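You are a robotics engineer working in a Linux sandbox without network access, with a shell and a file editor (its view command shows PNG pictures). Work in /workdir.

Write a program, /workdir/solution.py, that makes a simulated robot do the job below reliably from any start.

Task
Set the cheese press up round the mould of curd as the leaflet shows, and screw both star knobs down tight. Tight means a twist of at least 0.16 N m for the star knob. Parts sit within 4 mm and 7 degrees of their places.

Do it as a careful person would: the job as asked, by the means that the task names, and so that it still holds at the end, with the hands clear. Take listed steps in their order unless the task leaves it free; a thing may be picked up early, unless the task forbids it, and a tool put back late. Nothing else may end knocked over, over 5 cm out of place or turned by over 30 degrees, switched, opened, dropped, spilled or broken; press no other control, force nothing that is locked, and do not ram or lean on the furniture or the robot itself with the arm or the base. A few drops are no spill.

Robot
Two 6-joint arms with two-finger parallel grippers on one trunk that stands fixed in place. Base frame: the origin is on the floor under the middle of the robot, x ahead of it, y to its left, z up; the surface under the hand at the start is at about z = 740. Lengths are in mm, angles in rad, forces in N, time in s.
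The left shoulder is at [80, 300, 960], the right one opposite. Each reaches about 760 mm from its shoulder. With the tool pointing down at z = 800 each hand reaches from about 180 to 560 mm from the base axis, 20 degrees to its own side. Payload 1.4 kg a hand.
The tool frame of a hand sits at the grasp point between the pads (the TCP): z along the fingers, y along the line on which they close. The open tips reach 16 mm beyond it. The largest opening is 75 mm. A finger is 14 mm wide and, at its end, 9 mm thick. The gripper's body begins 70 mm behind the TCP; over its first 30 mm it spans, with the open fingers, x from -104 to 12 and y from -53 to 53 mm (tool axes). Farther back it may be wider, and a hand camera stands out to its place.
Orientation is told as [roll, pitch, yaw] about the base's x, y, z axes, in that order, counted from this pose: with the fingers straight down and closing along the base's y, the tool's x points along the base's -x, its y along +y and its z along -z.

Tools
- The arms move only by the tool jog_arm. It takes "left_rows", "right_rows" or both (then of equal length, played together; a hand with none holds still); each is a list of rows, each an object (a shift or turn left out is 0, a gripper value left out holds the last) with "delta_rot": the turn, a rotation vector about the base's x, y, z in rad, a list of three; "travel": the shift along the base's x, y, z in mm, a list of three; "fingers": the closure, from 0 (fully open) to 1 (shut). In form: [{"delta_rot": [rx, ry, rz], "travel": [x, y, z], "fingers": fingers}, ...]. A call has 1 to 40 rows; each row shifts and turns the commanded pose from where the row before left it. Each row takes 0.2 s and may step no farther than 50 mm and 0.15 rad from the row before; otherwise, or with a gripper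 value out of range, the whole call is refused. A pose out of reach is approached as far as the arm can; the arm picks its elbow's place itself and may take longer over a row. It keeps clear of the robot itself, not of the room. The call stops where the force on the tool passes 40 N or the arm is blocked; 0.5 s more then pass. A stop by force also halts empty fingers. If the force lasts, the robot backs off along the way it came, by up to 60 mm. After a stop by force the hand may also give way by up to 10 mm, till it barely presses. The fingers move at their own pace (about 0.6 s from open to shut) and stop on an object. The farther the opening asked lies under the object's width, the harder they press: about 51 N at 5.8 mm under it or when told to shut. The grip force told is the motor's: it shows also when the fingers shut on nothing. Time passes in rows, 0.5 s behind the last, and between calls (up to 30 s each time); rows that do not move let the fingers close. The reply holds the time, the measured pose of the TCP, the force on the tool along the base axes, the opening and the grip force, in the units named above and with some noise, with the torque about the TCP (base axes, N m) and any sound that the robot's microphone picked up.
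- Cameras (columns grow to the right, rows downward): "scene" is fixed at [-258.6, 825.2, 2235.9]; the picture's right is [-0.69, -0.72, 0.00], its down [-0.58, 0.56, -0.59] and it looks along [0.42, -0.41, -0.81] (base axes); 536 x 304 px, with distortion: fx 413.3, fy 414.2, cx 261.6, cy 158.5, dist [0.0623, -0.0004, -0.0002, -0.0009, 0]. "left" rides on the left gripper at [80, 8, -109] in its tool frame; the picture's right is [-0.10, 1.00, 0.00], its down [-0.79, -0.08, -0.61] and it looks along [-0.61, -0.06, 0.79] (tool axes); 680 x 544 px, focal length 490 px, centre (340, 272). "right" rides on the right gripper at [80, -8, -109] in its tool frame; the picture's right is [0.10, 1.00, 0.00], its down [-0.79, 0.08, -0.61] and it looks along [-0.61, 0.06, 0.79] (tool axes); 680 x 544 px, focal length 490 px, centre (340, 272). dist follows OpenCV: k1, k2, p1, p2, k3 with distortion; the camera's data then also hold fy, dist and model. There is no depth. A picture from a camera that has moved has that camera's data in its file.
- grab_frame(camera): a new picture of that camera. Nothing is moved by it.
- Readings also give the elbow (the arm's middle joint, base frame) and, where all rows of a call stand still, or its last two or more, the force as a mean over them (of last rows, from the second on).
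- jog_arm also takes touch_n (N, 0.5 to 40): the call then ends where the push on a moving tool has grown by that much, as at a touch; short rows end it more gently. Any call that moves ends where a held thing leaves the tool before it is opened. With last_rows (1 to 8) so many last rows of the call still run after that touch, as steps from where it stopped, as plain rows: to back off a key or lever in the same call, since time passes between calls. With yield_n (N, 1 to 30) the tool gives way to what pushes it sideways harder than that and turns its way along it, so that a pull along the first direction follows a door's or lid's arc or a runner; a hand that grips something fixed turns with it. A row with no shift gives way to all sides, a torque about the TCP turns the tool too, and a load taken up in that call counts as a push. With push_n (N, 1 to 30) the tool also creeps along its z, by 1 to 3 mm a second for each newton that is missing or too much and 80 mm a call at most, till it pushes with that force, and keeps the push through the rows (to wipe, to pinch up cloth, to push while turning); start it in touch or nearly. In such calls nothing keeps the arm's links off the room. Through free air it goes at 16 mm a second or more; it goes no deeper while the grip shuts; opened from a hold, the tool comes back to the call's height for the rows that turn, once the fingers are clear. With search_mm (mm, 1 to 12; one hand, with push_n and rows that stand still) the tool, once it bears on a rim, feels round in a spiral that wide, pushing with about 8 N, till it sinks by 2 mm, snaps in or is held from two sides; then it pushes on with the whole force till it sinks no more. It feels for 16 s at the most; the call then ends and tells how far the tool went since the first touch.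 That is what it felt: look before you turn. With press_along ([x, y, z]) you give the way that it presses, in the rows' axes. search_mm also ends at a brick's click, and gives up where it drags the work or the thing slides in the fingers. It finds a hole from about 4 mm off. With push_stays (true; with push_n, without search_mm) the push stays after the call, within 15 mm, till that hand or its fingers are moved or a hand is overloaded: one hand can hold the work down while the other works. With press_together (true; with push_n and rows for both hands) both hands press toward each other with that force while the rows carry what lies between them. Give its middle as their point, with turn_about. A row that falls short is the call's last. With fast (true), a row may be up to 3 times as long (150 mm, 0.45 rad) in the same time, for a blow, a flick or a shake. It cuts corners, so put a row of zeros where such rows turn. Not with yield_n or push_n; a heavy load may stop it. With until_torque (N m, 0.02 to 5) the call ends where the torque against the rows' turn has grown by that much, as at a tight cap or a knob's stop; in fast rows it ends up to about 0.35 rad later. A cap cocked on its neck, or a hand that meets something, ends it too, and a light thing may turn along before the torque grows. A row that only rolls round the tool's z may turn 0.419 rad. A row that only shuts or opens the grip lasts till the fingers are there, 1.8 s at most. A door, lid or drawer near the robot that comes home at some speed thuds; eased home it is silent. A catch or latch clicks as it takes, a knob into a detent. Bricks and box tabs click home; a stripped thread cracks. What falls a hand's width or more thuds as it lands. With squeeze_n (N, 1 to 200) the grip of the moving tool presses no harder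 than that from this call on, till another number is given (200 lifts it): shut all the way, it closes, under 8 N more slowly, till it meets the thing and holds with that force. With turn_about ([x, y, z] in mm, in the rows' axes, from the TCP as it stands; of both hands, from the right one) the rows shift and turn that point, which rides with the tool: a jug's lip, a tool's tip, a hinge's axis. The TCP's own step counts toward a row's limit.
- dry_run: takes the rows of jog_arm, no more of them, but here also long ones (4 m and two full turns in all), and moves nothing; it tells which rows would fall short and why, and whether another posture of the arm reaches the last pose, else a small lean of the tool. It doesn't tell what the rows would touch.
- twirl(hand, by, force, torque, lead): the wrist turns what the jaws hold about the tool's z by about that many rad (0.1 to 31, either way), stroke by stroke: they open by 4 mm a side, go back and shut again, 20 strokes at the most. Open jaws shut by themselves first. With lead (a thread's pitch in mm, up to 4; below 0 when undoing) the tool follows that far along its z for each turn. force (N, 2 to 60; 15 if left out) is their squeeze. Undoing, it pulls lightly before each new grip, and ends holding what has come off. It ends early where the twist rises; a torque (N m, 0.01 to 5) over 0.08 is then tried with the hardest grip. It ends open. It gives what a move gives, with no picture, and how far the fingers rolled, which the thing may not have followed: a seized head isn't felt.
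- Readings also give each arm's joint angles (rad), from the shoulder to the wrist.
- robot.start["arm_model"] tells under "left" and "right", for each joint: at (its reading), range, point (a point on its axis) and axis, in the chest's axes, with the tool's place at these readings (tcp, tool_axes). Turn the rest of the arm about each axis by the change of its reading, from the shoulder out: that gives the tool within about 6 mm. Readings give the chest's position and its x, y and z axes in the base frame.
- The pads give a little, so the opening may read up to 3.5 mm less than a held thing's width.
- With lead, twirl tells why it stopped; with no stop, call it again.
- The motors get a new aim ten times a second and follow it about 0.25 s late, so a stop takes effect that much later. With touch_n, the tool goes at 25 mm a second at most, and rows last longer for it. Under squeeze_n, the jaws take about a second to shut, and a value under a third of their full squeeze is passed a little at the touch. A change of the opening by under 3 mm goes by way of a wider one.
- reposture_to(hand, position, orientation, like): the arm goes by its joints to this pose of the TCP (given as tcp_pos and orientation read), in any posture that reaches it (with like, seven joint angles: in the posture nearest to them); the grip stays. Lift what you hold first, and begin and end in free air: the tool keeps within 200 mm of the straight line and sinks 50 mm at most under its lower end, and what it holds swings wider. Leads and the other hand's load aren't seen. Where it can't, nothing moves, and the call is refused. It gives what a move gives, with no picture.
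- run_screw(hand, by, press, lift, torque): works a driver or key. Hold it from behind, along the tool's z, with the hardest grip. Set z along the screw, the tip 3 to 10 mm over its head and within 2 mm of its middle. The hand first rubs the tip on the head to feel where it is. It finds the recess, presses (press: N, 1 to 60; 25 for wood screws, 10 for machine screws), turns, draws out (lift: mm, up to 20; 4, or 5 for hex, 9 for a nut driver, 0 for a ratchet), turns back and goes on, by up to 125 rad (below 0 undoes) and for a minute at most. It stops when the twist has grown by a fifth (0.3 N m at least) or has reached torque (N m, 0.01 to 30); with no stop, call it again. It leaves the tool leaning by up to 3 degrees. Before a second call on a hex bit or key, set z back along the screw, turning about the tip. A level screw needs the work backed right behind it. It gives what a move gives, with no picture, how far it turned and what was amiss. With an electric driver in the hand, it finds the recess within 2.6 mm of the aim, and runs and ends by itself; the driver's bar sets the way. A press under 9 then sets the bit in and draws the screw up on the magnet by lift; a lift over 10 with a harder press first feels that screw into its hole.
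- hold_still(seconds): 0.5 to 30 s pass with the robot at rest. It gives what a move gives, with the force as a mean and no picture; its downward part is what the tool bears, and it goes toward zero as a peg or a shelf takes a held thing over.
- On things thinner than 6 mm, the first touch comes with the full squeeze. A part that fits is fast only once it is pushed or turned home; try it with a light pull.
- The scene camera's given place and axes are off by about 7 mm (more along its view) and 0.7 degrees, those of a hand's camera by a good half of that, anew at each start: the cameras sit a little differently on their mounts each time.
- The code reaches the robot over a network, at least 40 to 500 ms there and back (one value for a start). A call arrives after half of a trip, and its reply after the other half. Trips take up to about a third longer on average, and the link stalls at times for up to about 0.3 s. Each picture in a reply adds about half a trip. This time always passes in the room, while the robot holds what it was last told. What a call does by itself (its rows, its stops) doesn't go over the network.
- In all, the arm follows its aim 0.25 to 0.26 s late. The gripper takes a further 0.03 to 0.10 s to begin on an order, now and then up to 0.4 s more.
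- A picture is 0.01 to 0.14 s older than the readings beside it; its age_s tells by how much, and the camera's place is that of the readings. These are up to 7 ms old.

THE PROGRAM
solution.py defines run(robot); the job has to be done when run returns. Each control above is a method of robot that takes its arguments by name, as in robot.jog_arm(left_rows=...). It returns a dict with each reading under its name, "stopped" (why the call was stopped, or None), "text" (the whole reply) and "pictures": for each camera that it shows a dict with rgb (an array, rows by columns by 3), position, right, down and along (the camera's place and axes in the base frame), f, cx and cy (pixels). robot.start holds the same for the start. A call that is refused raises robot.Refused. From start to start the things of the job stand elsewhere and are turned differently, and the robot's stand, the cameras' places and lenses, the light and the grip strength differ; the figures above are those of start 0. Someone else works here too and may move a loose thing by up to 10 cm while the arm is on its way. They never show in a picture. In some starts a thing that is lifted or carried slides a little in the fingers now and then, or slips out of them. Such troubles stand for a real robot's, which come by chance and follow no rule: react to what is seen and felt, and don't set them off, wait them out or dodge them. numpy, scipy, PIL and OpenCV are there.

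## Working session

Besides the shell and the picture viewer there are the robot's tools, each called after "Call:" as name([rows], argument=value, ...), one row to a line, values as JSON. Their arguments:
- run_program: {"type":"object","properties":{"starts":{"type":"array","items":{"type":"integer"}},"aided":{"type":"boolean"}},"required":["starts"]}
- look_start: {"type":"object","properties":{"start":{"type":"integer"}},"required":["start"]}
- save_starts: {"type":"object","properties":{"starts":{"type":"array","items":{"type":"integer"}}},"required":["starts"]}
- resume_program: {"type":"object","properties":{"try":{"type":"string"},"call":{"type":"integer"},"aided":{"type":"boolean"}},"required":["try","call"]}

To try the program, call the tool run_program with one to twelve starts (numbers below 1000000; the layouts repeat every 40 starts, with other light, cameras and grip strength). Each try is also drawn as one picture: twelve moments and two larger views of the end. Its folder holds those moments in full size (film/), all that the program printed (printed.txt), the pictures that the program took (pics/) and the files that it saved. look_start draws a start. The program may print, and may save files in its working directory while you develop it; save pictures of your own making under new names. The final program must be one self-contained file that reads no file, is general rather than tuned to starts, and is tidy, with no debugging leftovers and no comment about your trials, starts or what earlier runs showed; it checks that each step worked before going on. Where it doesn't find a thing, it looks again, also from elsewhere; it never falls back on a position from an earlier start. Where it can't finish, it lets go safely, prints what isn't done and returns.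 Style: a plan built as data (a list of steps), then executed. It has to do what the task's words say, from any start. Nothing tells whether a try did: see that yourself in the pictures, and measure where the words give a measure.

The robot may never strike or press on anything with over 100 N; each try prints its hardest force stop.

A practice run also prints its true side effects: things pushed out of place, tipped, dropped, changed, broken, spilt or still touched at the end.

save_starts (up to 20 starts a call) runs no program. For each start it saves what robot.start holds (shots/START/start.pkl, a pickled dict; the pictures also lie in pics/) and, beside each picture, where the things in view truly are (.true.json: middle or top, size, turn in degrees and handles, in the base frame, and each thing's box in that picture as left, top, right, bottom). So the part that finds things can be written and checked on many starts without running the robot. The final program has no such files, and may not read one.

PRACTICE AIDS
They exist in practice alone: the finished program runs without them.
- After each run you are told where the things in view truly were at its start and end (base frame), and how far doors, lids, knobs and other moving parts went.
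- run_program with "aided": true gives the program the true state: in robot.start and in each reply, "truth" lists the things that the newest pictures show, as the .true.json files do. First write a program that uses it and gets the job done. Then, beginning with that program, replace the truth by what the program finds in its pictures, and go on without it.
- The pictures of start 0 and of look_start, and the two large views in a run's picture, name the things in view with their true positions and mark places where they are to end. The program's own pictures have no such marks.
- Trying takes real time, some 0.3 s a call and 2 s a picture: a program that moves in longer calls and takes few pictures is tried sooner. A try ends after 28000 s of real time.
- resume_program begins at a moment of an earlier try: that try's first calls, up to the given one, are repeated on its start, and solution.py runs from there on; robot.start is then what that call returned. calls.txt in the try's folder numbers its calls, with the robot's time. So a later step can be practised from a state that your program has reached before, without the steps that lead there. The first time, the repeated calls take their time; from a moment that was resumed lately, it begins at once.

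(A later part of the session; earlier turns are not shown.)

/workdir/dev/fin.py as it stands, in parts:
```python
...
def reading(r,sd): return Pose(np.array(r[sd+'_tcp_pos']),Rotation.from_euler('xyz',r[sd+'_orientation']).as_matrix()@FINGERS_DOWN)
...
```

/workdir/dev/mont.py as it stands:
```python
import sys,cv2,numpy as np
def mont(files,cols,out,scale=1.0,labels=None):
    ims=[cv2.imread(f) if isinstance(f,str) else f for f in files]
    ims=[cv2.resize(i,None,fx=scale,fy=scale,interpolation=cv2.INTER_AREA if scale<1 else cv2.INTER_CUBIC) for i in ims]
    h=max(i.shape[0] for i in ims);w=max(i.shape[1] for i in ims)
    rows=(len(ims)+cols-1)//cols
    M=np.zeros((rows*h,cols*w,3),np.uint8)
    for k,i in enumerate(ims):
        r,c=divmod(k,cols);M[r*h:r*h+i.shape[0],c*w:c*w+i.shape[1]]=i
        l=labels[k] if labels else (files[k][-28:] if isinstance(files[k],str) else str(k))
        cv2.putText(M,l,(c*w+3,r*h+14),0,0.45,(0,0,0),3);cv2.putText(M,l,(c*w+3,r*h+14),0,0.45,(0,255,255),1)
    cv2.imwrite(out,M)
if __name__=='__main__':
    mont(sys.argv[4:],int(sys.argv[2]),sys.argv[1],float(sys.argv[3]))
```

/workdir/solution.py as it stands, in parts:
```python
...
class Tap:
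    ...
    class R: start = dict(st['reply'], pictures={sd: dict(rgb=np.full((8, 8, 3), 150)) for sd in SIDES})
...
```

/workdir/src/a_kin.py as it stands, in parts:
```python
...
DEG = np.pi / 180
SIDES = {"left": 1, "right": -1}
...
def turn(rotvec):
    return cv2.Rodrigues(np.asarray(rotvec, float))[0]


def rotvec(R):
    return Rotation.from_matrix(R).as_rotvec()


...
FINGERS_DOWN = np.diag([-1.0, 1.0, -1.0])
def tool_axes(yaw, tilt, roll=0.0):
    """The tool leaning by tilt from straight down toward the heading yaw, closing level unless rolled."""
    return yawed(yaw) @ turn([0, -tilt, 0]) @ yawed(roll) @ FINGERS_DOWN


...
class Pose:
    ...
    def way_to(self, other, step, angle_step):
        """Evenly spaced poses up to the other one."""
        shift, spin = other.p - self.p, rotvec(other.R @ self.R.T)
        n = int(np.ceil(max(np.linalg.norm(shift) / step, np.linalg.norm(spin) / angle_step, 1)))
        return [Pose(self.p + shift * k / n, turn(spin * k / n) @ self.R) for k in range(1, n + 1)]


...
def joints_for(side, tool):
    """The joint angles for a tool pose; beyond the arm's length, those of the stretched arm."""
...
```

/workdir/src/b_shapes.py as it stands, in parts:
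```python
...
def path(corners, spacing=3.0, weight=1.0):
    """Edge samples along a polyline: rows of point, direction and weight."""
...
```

View /workdir/dev/m1.png

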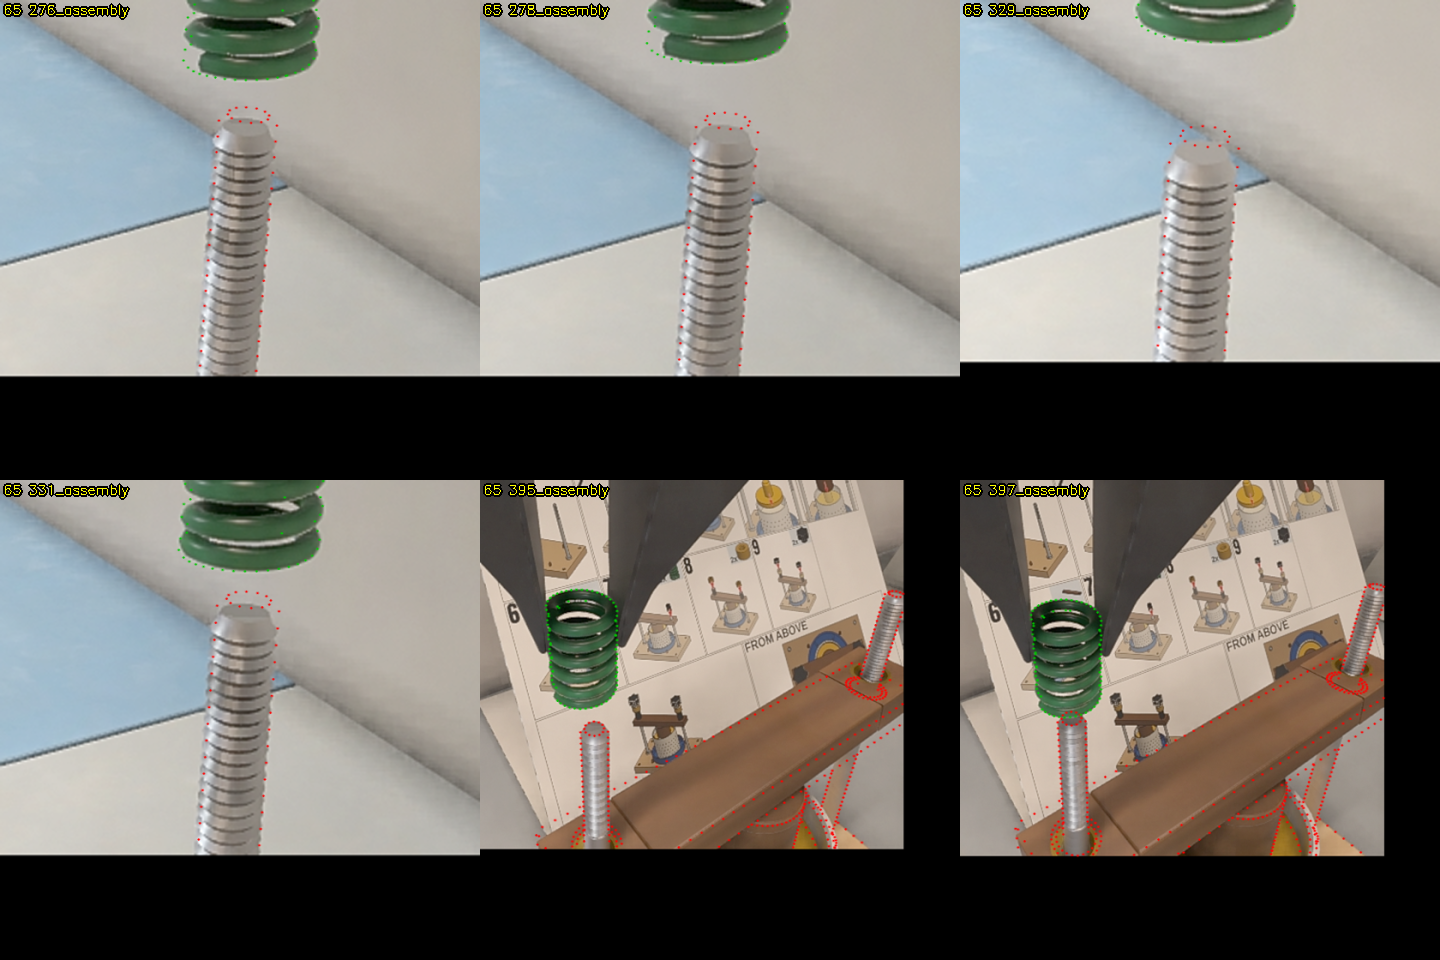

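```bash
cd /workdir; export OMP_NUM_THREADS=1; cat > dev/a2.py <<'E'
from fin import *
def track(run):
    """rows of (n, side, q_cmd before, q_cmd after, q before, q after, rows, kw, reply)"""
    L=pickle.load(open(glob.glob(f'/workdir/runs/{run}*')[0]+'/log.pkl','rb'));out=[]
    cmd={sd:reading(L[0][2],sd) for sd in SIDES};last=L[0][2]
    for n,(name,kw,r) in enumerate(L):
        if name!='jog_arm': continue
        sd='left' if 'left_rows' in kw else 'right';c0=c=cmd[sd];path=[c]
        for row in kw[sd+'_rows']:
            c=Pose(c.p+row.get('travel',0),turn(row.get('delta_rot',[0,0,0]))@c.R);path.append(c)
        plain=not r['stopped'] and not {'push_n','yield_n'}&set(kw) and 'out of reach' not in r['text']
        out.append(dict(n=n,sd=sd,path=np.array([joints_for(sd,p) for p in path]),q0=joints_for(sd,reading(last,sd)),q1=joints_for(sd,reading(r,sd)),kw=kw,r=r,plain=plain,d=c.p-c0.p,lag=reading(r,sd).p-c.p))
        cmd[sd]=c if plain else reading(r,sd);last=r
    return out
if __name__=='__main__':
    np.set_printoptions(precision=1)
    for e in track(sys.argv[1]):
        if int(sys.argv[2])<=e['n']<=int(sys.argv[3]):
            f=lambda v:' '.join(f'{x*1000:6.1f}' for x in v)
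            print(e['n'],e['sd'][0],'P' if e['plain'] else '-',f"{len(e['path'])-1:2d}",'dcmd',f((e['path'][-1]-e['path'][0]).clip(-.999,.999)),'| dq',f((e['q1']-e['q0']).clip(-.999,.999)),'| lag',f(e['q1']-e['path'][-1]))
E
python dev/a2.py 014_start47 138 235; python - <<'E'
import pickle,glob
L=pickle.load(open('/workdir/runs/014_start47/log.pkl','rb'));print(L[156][2]['text']);print(L[155][2]['text'])
E
```

```text
138 r P  7 dcmd   30.2 -116.1 -128.5  900.1  -47.2  -22.7 | dq   32.6 -115.9 -127.9  901.7  -38.1  -22.4 | lag   -2.8   11.6   -5.5   -4.8    5.6   -3.6
139 r P  2 dcmd    0.0    0.0    0.0    0.0    0.0    0.0 | dq    3.7    0.3   -3.9    5.5   -0.7    3.7 | lag    0.9   12.0   -9.4    0.7    4.9    0.2
141 r P  8 dcmd -826.3 -236.6  -44.8   38.2 -132.6 -383.1 | dq -816.1 -251.7  -29.4   29.9 -128.9 -373.3 | lag   11.2   -3.1    6.0   -7.7    8.7    9.9
142 l P 15 dcmd  999.0  610.4  471.5 -999.0 -430.4 -156.9 | dq  999.0  602.9  480.9 -999.0 -430.4 -162.1 | lag   -3.1   -3.2   -5.0  -11.6    8.3   20.8
143 l P  2 dcmd    0.0    0.0    0.0    0.0    0.0    0.0 | dq   -2.2    5.1   -7.2    3.7   -4.9   -4.1 | lag   -5.3    2.0  -12.2   -7.9    3.4   16.7
145 l P  8 dcmd   75.6  181.0 -166.4  -42.6   48.2   55.0 | dq   74.4  179.2 -169.6  -31.2   42.3   50.3 | lag   -6.4    0.2  -15.4    3.5   -2.4   12.0
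147 l P  2 dcmd    0.0    0.0    0.0    0.0    0.0    0.0 | dq    0.5   -0.1    1.3  -12.4    0.6    2.5 | lag   -5.9    0.1  -14.1   -8.8   -1.8   14.5
148 l P  4 dcmd    0.0  -87.6    2.3   85.1    0.0   -0.0 | dq   -1.5  -67.5    4.8  110.5    1.5   -2.5 | lag   -7.5   20.2  -11.6   16.6   -0.2   12.0
150 l P 17 dcmd -345.7  159.9 -999.0  999.0 -346.1 -517.8 | dq -340.2  163.8 -999.0  999.0 -333.9 -504.2 | lag   -2.0   24.1  -28.9    8.0   11.9   25.5
152 l P  2 dcmd   -2.1  -15.7   60.5  -33.4    4.4   -3.7 | dq   -1.1   -7.5   55.1  -29.1    3.5   -8.0 | lag   -1.0   32.3  -34.3   12.4   11.0   21.2
154 l P  2 dcmd   -0.8  -19.0   37.1  -28.9    3.2   10.1 | dq   -0.7  -14.5   37.8  -33.5    1.5    9.8 | lag   -0.9   36.8  -33.6    7.9    9.3   20.9
155 l P  2 dcmd   -0.1   -6.3   10.6   -4.8    1.6    0.2 | dq   -0.4   -3.3    2.7    1.1   -2.7   -1.9 | lag   -1.3   39.7  -41.5   13.8    5.0   18.8
156 l - 25 dcmd    0.3   31.0  316.0 -348.0    4.3    2.1 | dq    1.9    1.2   17.5  -10.0    7.5   -0.2 | lag    0.3    9.8 -340.0  351.8    8.2   16.6
157 l P 23 dcmd   -1.6   30.0  297.3 -337.0   -3.2    2.3 | dq   -0.0   13.2  282.8 -315.6   -7.4    1.7 | lag    1.6  -16.8  -14.5   21.3   -4.2   -0.6
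158 l P  2 dcmd    0.0    0.0    0.0    0.0    0.0    0.0 | dq   -0.8   -1.1    3.5   -3.8   -1.6   -0.7 | lag    0.8  -18.0  -11.1   17.5   -5.8   -1.3
159 l P  6 dcmd  -75.3  -77.1    6.1  144.6  -35.4  -98.6 | dq  -76.6  -57.2   16.4  120.8  -35.4  -95.6 | lag   -0.5    1.9   -0.8   -6.3   -5.9    1.7
160 l P  2 dcmd    1.2  -16.5  -17.0   27.8   -0.7   -3.2 | dq    0.5  -19.7  -10.1   28.5    1.7    0.7 | lag   -1.2   -1.2    6.2   -5.6   -3.4    5.6
162 l P 16 dcmd -679.3 -805.6  578.7  356.7  742.3  698.5 | dq -673.4 -807.6  562.7  367.4  742.2  689.4 | lag    4.7   -3.2   -9.8    5.1   -3.5   -3.4
163 r P  9 dcmd  483.7  514.2  319.2 -999.0  387.2  737.8 | dq  474.9  519.1  314.4 -999.0  387.6  732.2 | lag    3.8    1.7    1.7   -3.5    8.8    3.8
164 r P  2 dcmd    0.0    0.0    0.0    0.0    0.0    0.0 | dq   -0.3   -0.7    0.8   -4.6    0.2   -0.8 | lag    3.4    1.1    2.4   -8.1    9.0    3.0
166 r P  8 dcmd  -34.8  191.4  -93.5 -100.0  -19.8  -31.6 | dq  -25.8  195.8 -104.1  -85.2  -14.1  -28.3 | lag   12.5    5.4   -8.2    6.7   14.7    6.2
168 r P  2 dcmd  -14.4   -4.9    9.4  -14.3   -8.9   -7.7 | dq  -20.8    0.1    0.4   -5.7  -16.3  -10.6 | lag    6.0   10.5  -17.3   15.3    7.2    3.3
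169 r P  2 dcmd    6.5   -5.2    9.5   -9.0    7.6    2.9 | dq    5.1   -0.2   12.1  -13.5    6.7    0.3 | lag    4.6   15.5  -14.7   10.7    6.4    0.8
170 r P  2 dcmd    0.0    0.0    0.0    0.0    0.0    0.0 | dq    2.5   -2.5    8.0   -9.4    4.4    2.5 | lag    7.1   13.0   -6.7    1.3   10.8    3.2
171 r P  4 dcmd   -0.0  -74.3  -20.9   95.0   -0.0    0.0 | dq   -0.4  -77.5  -12.1   92.7   -0.6   -1.1 | lag    6.7    9.9    2.1   -1.0   10.1    2.2
173 r P 20 dcmd  478.2   51.8 -922.2  821.5 -283.0 -395.5 | dq  477.7   47.5 -935.2  826.9 -288.5 -398.2 | lag    6.2    5.5  -10.9    4.4    4.7   -0.6
175 r P  2 dcmd    3.1   -4.1   47.5  -36.3    8.9    3.2 | dq    3.9    3.9   37.2  -27.6   11.2    7.6 | lag    7.0   13.5  -21.1   13.1    7.1    3.8
177 r P  2 dcmd   -0.7   -8.1   23.1  -20.5   -3.4   -3.7 | dq   -0.7   -3.7   29.1  -24.4   -1.6   -2.1 | lag    7.0   17.9  -15.1    9.3    8.9    5.5
178 r P  2 dcmd   -0.1   -5.3    3.3   -4.7   -1.8   -1.6 | dq   -1.4   -3.4    1.6   -3.9   -5.4   -4.3 | lag    5.6   19.9  -16.8   10.1    5.3    2.8
179 r - 20 dcmd    1.4   19.0  264.4 -284.4    3.7    2.6 | dq   -1.5   -8.1   95.3  -93.2   -1.0   -1.1 | lag    2.7   -7.2 -185.9  201.3    0.5   -0.9
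180 r P 15 dcmd    2.9   28.1  167.2 -190.3    4.7    3.7 | dq    0.4   12.2  168.3 -197.5   -0.1    0.6 | lag   -2.5  -15.9    1.1   -7.2   -4.8   -3.2
181 r P  2 dcmd    0.0    0.0    0.0    0.0    0.0    0.0 | dq    1.3    3.7    3.8   -0.6    6.7   -0.6 | lag   -1.2  -12.2    4.9   -7.8    1.9   -3.8
182 r P  6 dcmd   -3.6 -140.3   49.1   92.1   -2.1   -3.0 | dq   -2.7 -127.2   49.3   88.0   -0.8   -1.5 | lag   -0.2    0.9    5.1  -11.9    3.2   -2.3
184 r P 13 dcmd -686.8  148.7   73.0  314.8   32.8   51.4 | dq -679.4  130.3   83.8  313.5   30.5   55.4 | lag    7.1  -17.5   15.9  -13.2    0.9    1.8
185 r P  2 dcmd    0.0    0.0    0.0    0.0    0.0    0.0 | dq   -2.1    6.6   -7.4    3.8    1.1    1.9 | lag    5.1  -10.9    8.4   -9.4    2.1    3.7
187 r P  7 dcmd   60.5 -193.3  528.9 -604.1  249.0  575.6 | dq   61.3 -184.6  521.7 -593.7  255.1  576.5 | lag    5.8   -2.2    1.2    1.0    8.2    4.6
188 r P  2 dcmd    0.0    0.0    0.0    0.0    0.0    0.0 | dq   -0.9   -0.9    0.9    4.9   -0.2    0.5 | lag    4.9   -3.1    2.1    5.9    8.0    5.1
190 r P  8 dcmd  -32.1  167.7  -38.6 -150.0  -10.1  -35.1 | dq  -30.5  160.5  -33.6 -156.9   -5.7  -34.4 | lag    6.6  -10.2    7.0   -1.1   12.4    5.8
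192 r P  2 dcmd   -5.8    5.4   -3.7    6.2   -5.6   -4.9 | dq   -3.9    7.2   -8.8    6.1   -2.7   -0.5 | lag    8.4   -8.4    1.9   -1.1   15.4   10.3
193 r P  2 dcmd   -1.9   -1.7    5.2   -0.0   -3.0   -4.4 | dq    0.1    0.3   -1.0    6.2   -3.4   -6.5 | lag   10.5   -6.4   -4.4    5.1   15.0    8.3
194 r P  2 dcmd    0.0    0.0    0.0    0.0    0.0    0.0 | dq   -1.0   -1.2    2.0    0.7   -1.5   -0.5 | lag    9.5   -7.6   -2.4    5.8   13.6    7.7
195 r P  4 dcmd   -0.0  -72.3  -23.3   95.5   -0.0   -0.0 | dq   -1.4  -62.9  -19.5   93.2    1.5    0.6 | lag    8.0    1.8    1.5    3.5   15.1    8.3
197 r P 15 dcmd  341.8  -39.0 -788.3  751.0 -209.1 -498.5 | dq  338.8  -57.2 -769.2  734.1 -215.8 -501.9 | lag    5.0  -16.3   20.6  -13.4    8.4    4.9
199 r P  2 dcmd   -1.1   -7.4   48.9  -46.0    4.3   -0.9 | dq   -2.8    0.0   40.2  -40.0    1.7   -2.5 | lag    3.4   -9.0   11.9   -7.4    5.7    3.3
201 r P  2 dcmd    1.0  -13.7   31.9  -28.7   -0.0    2.1 | dq   -0.5   -1.6   14.9  -14.5   -1.7    0.4 | lag    1.9    3.2   -5.1    6.8    4.1    1.6
202 r P  2 dcmd    1.5  -12.3   25.2  -22.1    1.7    1.6 | dq    1.7   -9.0   21.4  -21.2    2.9    0.3 | lag    2.0    6.5   -8.9    7.7    5.3    0.3
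203 r P 20 dcmd   -0.2   26.5  256.8 -283.7   -1.2    1.4 | dq    0.6    5.6  257.1 -285.8    0.8    1.4 | lag    2.8  -14.4   -8.5    5.6    7.3    0.3
204 r P  2 dcmd    0.0    0.0    0.0    0.0    0.0    0.0 | dq   -2.2   -0.4   10.2   -8.0   -3.2   -0.1 | lag    0.6  -14.8    1.6   -2.4    4.1    0.2
205 r P  6 dcmd    4.1 -110.0  -27.8  138.4    1.8    3.7 | dq    1.7  -98.1  -17.5  127.6   -1.0    0.2 | lag   -1.9   -2.9   12.0  -13.3    1.3   -3.3
206 r P  2 dcmd    2.5   -9.4  -14.9   13.0    2.9    3.5 | dq    1.0   -3.5  -29.5   24.0    0.1    0.6 | lag   -3.4    3.0   -2.7   -2.2   -1.5   -6.3
208 r P  8 dcmd -233.0  209.9  102.8   73.6  -26.2  -35.1 | dq -222.4  190.7  109.9   77.4  -20.8  -24.7 | lag    7.3  -16.3    4.4    1.6    3.9    4.1
209 r P  2 dcmd    0.0    0.0    0.0    0.0    0.0    0.0 | dq   -1.0    3.1    0.1   -0.2   -1.3   -0.9 | lag    6.3  -13.2    4.4    1.4    2.7    3.1
211 r P  6 dcmd  -39.6 -279.2  795.7 -999.0  -20.1  -43.7 | dq  -40.2 -272.1  792.5 -999.0  -17.3  -44.6 | lag    5.6   -6.0    1.2   -1.3    5.5    2.2
212 r P  2 dcmd    0.0    0.0    0.0    0.0    0.0    0.0 | dq    0.7    0.9    1.1    1.0    2.0    1.4 | lag    6.4   -5.1    2.3   -0.3    7.5    3.6
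214 r P  8 dcmd    6.0  214.3  -94.7 -124.6    1.4    3.5 | dq   -1.5  204.0  -87.6 -124.4   -2.3   -0.4 | lag   -1.2  -15.4    9.3   -0.1    3.8   -0.3
216 r P  2 dcmd    6.2    3.6   -1.6    1.1    2.9    2.8 | dq    6.1    5.8   -2.5   -2.3    1.9    2.5 | lag   -1.2  -13.2    8.4   -3.4    2.7   -0.6
217 r P  2 dcmd    0.0    0.0    0.0    0.0    0.0    0.0 | dq    0.9    0.3   -1.2   -0.1    1.1    1.5 | lag   -0.4  -12.9    7.2   -3.5    3.9    0.9
218 r P  4 dcmd   -0.0  -98.8  -16.3  114.8    0.0   -0.0 | dq    0.2  -86.7  -12.6  118.3    0.6    1.0 | lag   -0.2   -0.8   10.9   -0.1    4.5    1.9
220 r P 18 dcmd  588.4  206.8 -999.0  985.7   35.8   53.5 | dq  591.5  196.4 -999.0  980.6   37.2   56.2 | lag    2.8  -11.2   17.9   -5.2    5.9    4.6
222 r P  2 dcmd    2.8    1.0   26.3  -17.3    1.8    2.1 | dq    1.0    9.5   10.0   -7.4    0.7   -0.2 | lag    1.1   -2.7    1.6    4.7    4.7    2.3
224 r P  2 dcmd    2.9   -6.6   23.5  -19.3    1.5    3.5 | dq    0.9    1.1   17.6  -13.7    0.2    0.9 | lag   -1.0    5.0   -4.3   10.4    3.5   -0.3
225 r P  2 dcmd    2.0   -8.0   14.4  -13.8    1.3    2.6 | dq    2.0   -3.8   13.3  -12.6   -0.6    1.5 | lag   -1.0    9.2   -5.4   11.6    1.6   -1.4
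226 r - 12 dcmd    0.0    2.4  157.5 -164.3    1.9    1.1 | dq    2.0    1.9   24.9  -21.7    1.7    0.2 | lag    1.0    8.7 -138.0  154.2    1.4   -2.3
227 r P 10 dcmd   -2.0    1.1  131.5 -142.1    0.2    0.9 | dq   -1.4  -24.3  150.4 -161.1    2.2   -0.5 | lag    0.5  -25.4   18.8  -18.9    2.0   -1.4
228 r P  2 dcmd    0.0    0.0    0.0    0.0    0.0    0.0 | dq    0.2   -2.4   13.7  -16.3    1.3    2.2 | lag    0.7  -27.8   32.5  -35.2    3.4    0.8
229 r P  6 dcmd    3.5 -131.9   38.5   94.3    2.0    2.8 | dq    0.6 -115.1   31.2   83.8   -2.2   -0.3 | lag   -2.1  -11.0   25.2  -45.7   -0.9   -2.3
231 r P 14 dcmd -674.3  434.3 -303.4  429.1  -30.3  -40.7 | dq -669.7  414.6 -300.6  443.0  -30.5  -29.1 | lag    2.5  -30.7   28.0  -31.8   -1.1    9.4
232 r P  2 dcmd    0.0    0.0    0.0    0.0    0.0    0.0 | dq    2.1    1.9   -1.8   -0.1    0.0    0.0 | lag    4.5  -28.8   26.2  -31.9   -1.1    9.4
234 r P  5 dcmd  -11.8 -292.2  745.2 -798.4   28.2   50.9 | dq   -9.6 -280.6  739.8 -800.2   25.4   45.0 | lag    6.7  -17.2   20.7  -33.8   -3.9    3.5
235 r P  2 dcmd    0.0    0.0    0.0    0.0    0.0    0.0 | dq   -1.5    0.5    2.0    4.6    1.7    0.7 | lag    5.2  -16.7   22.8  -29.2   -2.3    4.2
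t: 383.5
left_tcp_pos: [507.0, -11.5, 962.9]
left_orientation: [-0.072, -0.906, -1.496]
left_wrist_force: [2.8, -1.6, 1.2]
left_torque: [0.06, 0.04, 0.02]
left_gripper_width: 35.5
left_finger_force: 57.9
left_joint angles: [0.431, 0.812, 0.0, 0.904, 0.948, 0.766, -0.892]
left_elbow: [250.8, 213.0, 1143.5]
right_tcp_pos: [329.5, -390.6, 1010.3]
right_orientation: [0.007, -0.389, -0.014]
right_wrist_force: [0.5, 0.6, 0.8]
right_torque: [0.0, 0.0, -0.01]
right_gripper_width: 75.1
right_finger_force: 0.0
right_joint angles: [-0.354, -0.127, 0.0, 1.826, 1.077, 1.436, -0.318]
right_elbow: [47.2, -293.4, 1222.4]
left joints allow a turn about the tool's z of: [1.047, -2.967]
chest position: [-0.0, 0.0, 960.0]
chest axes: [[1.0, 0.0, 0.0], [0.0, 1.0, 0.0], [0.0, 0.0, 1.0]]
stopped in row 3 (left hand): the force on the tool changed by as much as was asked; the commanded pose now lies on the row's line, as far along as the tool got
t: 382.2
left_tcp_pos: [507.8, -11.9, 969.1]
left_orientation: [-0.065, -0.916, -1.503]
left_wrist_force: [2.1, 0.1, -0.5]
left_torque: [0.09, -0.04, 0.04]
left_gripper_width: 35.5
left_finger_force: 58.1
left_joint angles: [0.429, 0.81, 0.0, 0.89, 0.956, 0.759, -0.892]
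left_elbow: [250.8, 213.0, 1143.5]
right_tcp_pos: [329.5, -390.6, 1010.3]
right_orientation: [0.007, -0.389, -0.014]
right_wrist_force: [0.7, 0.0, -1.0]
right_torque: [0.01, 0.04, -0.04]
right_gripper_width: 75.1
right_finger_force: 0.1
right_joint angles: [-0.354, -0.127, 0.0, 1.826, 1.077, 1.436, -0.318]
right_elbow: [47.2, -293.4, 1222.4]
left joints allow a turn about the tool's z of: [1.047, -2.967]
chest position: [-0.0, 0.0, 960.0]
chest axes: [[1.0, 0.0, 0.0], [0.0, 1.0, 0.0], [0.0, 0.0, 1.0]]
```

```bash
cd /workdir; cat > dev/x_fric.py <<'E'

import pickle
def run(robot):
    LOG=[];sd='right';rng=np.random.default_rng(1)
    def rd(r): return Pose(np.array(r[sd+'_tcp_pos']),Rotation.from_euler('xyz',r[sd+'_orientation']).as_matrix()@FINGERS_DOWN)
    cur=[rd(robot.start)]
    def jog(tag,rows,**k):
        r=robot.jog_arm(right_rows=rows,**k);cur[0]=rd(r);LOG.append((tag,rows,k,{a:b for a,b in r.items() if a!='pictures'}))
    def goto(p):
        P=[cur[0]]+cur[0].way_to(p,30,.11);jog('goto',[dict(travel=(b.p-a.p).tolist(),delta_rot=rotvec(b.R@a.R.T).tolist()) for a,b in zip(P,P[1:])]+[{}])
    def mv(*v): return dict(travel=[float(x) for x in v])
    robot.jog_arm(left_rows=[mv(-10,20,25)]*5)
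    jog('up',[mv(0,0,30)]*5)
    for p in (Pose(np.array([450,120,1030.]),tool_axes(40*DEG,47*DEG)),Pose(np.array([450,-100,1030.]),tool_axes(15*DEG,30*DEG))):
        goto(p)
        for k in range(4): jog('idle1',[{}])
        jog('idle10',[{}]*10)
        r=robot.hold_still(seconds=2);LOG.append(('hold',[],{},{a:b for a,b in r.items() if a!='pictures'}))
        for k in range(8): jog('down3',[mv(0,0,-3),{}])
        for k in range(8): jog('up3',[mv(0,0,3),{}])
        for k in range(6): jog('x2',[mv(2,0,0),{}])
        for k in range(6): jog('x-2',[mv(-2,0,0),{}])
        for k in range(3):
            jog('slowdown',[mv(0,0,-2)]*12+[{}]);jog('fastup',[mv(0,0,24),{}])
        for k in range(3):
            jog('fastdown',[mv(0,0,-24),{}]);jog('slowup',[mv(0,0,2)]*12+[{}])
        for k in range(8):
            d=rng.normal(size=3)*3
            jog('rand',[mv(*d),{}]);jog('randback',[mv(*-d),{}])
    pickle.dump((robot.start['right_tcp_pos'],robot.start['right_orientation'],LOG),open('fric.pkl','wb'))
E
cat src/a_kin.py dev/x_fric.py > solution.py
```

```text
(no output)
```

Call:
run_program(starts=[65])

```text
start 65: the program ran to its end; ended at 178 s after 128 calls; force stops 0; side effects: none; picture: runs/016_start65/film.png
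truly, at the start (base frame, mm): whey tray middle [384.0, 251.0, 751.0], turned 92.0 degrees; curd mould middle [556.0, 201.0, 779.0], turned 79.0 degrees; press follower middle [555.0, 350.0, 763.0], turned -86.0 degrees; pusher block middle [372.0, 393.0, 761.0], turned 131.0 degrees; pressure bar middle [340.0, -46.0, 749.0], turned -87.0 degrees; press spring middle [463.0, -79.0, 756.0], turned -132.0 degrees; brass collar middle [340.0, -233.0, 748.0], turned 25.0 degrees; press spring middle [415.0, -278.0, 756.0], turned -8.0 degrees; brass collar middle [476.0, -298.0, 748.0], turned -151.0 degrees; star knob middle [402.0, -330.0, 754.0], turned 25.0 degrees; star knob middle [417.0, -217.0, 754.0], turned 33.0 degrees; cream spout middle [327.0, -520.0, 757.0], turned 100.0 degrees; press leaflet middle [636.0, -103.0, 873.0], turned -92.0 degrees; tap plug middle [393.0, -655.0, 799.0], turned 90.0 degrees; tap block middle [393.0, -655.0, 754.0], turned 90.0 degrees; separator leaflet middle [597.0, -630.0, 873.0], turned -90.0 degrees
truly, at the end (base frame, mm): whey tray middle [384.0, 251.0, 751.0], turned 92.0 degrees; curd mould middle [556.0, 201.0, 779.0], turned 79.0 degrees; press follower middle [555.0, 350.0, 763.0], turned -86.0 degrees; pusher block middle [372.0, 393.0, 761.0], turned 131.0 degrees; pressure bar middle [340.0, -46.0, 749.0], turned -87.0 degrees; press spring middle [463.0, -79.0, 756.0], turned -132.0 degrees; brass collar middle [340.0, -233.0, 748.0], turned 25.0 degrees; press spring middle [415.0, -278.0, 756.0], turned -8.0 degrees; brass collar middle [476.0, -298.0, 748.0], turned -151.0 degrees; star knob middle [402.0, -330.0, 754.0], turned 25.0 degrees; star knob middle [417.0, -217.0, 754.0], turned 33.0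 degrees; press leaflet middle [636.0, -103.0, 873.0], turned -92.0 degrees; linen tray middle [288.0, 702.0, 758.0], turned -90.0 degrees
```

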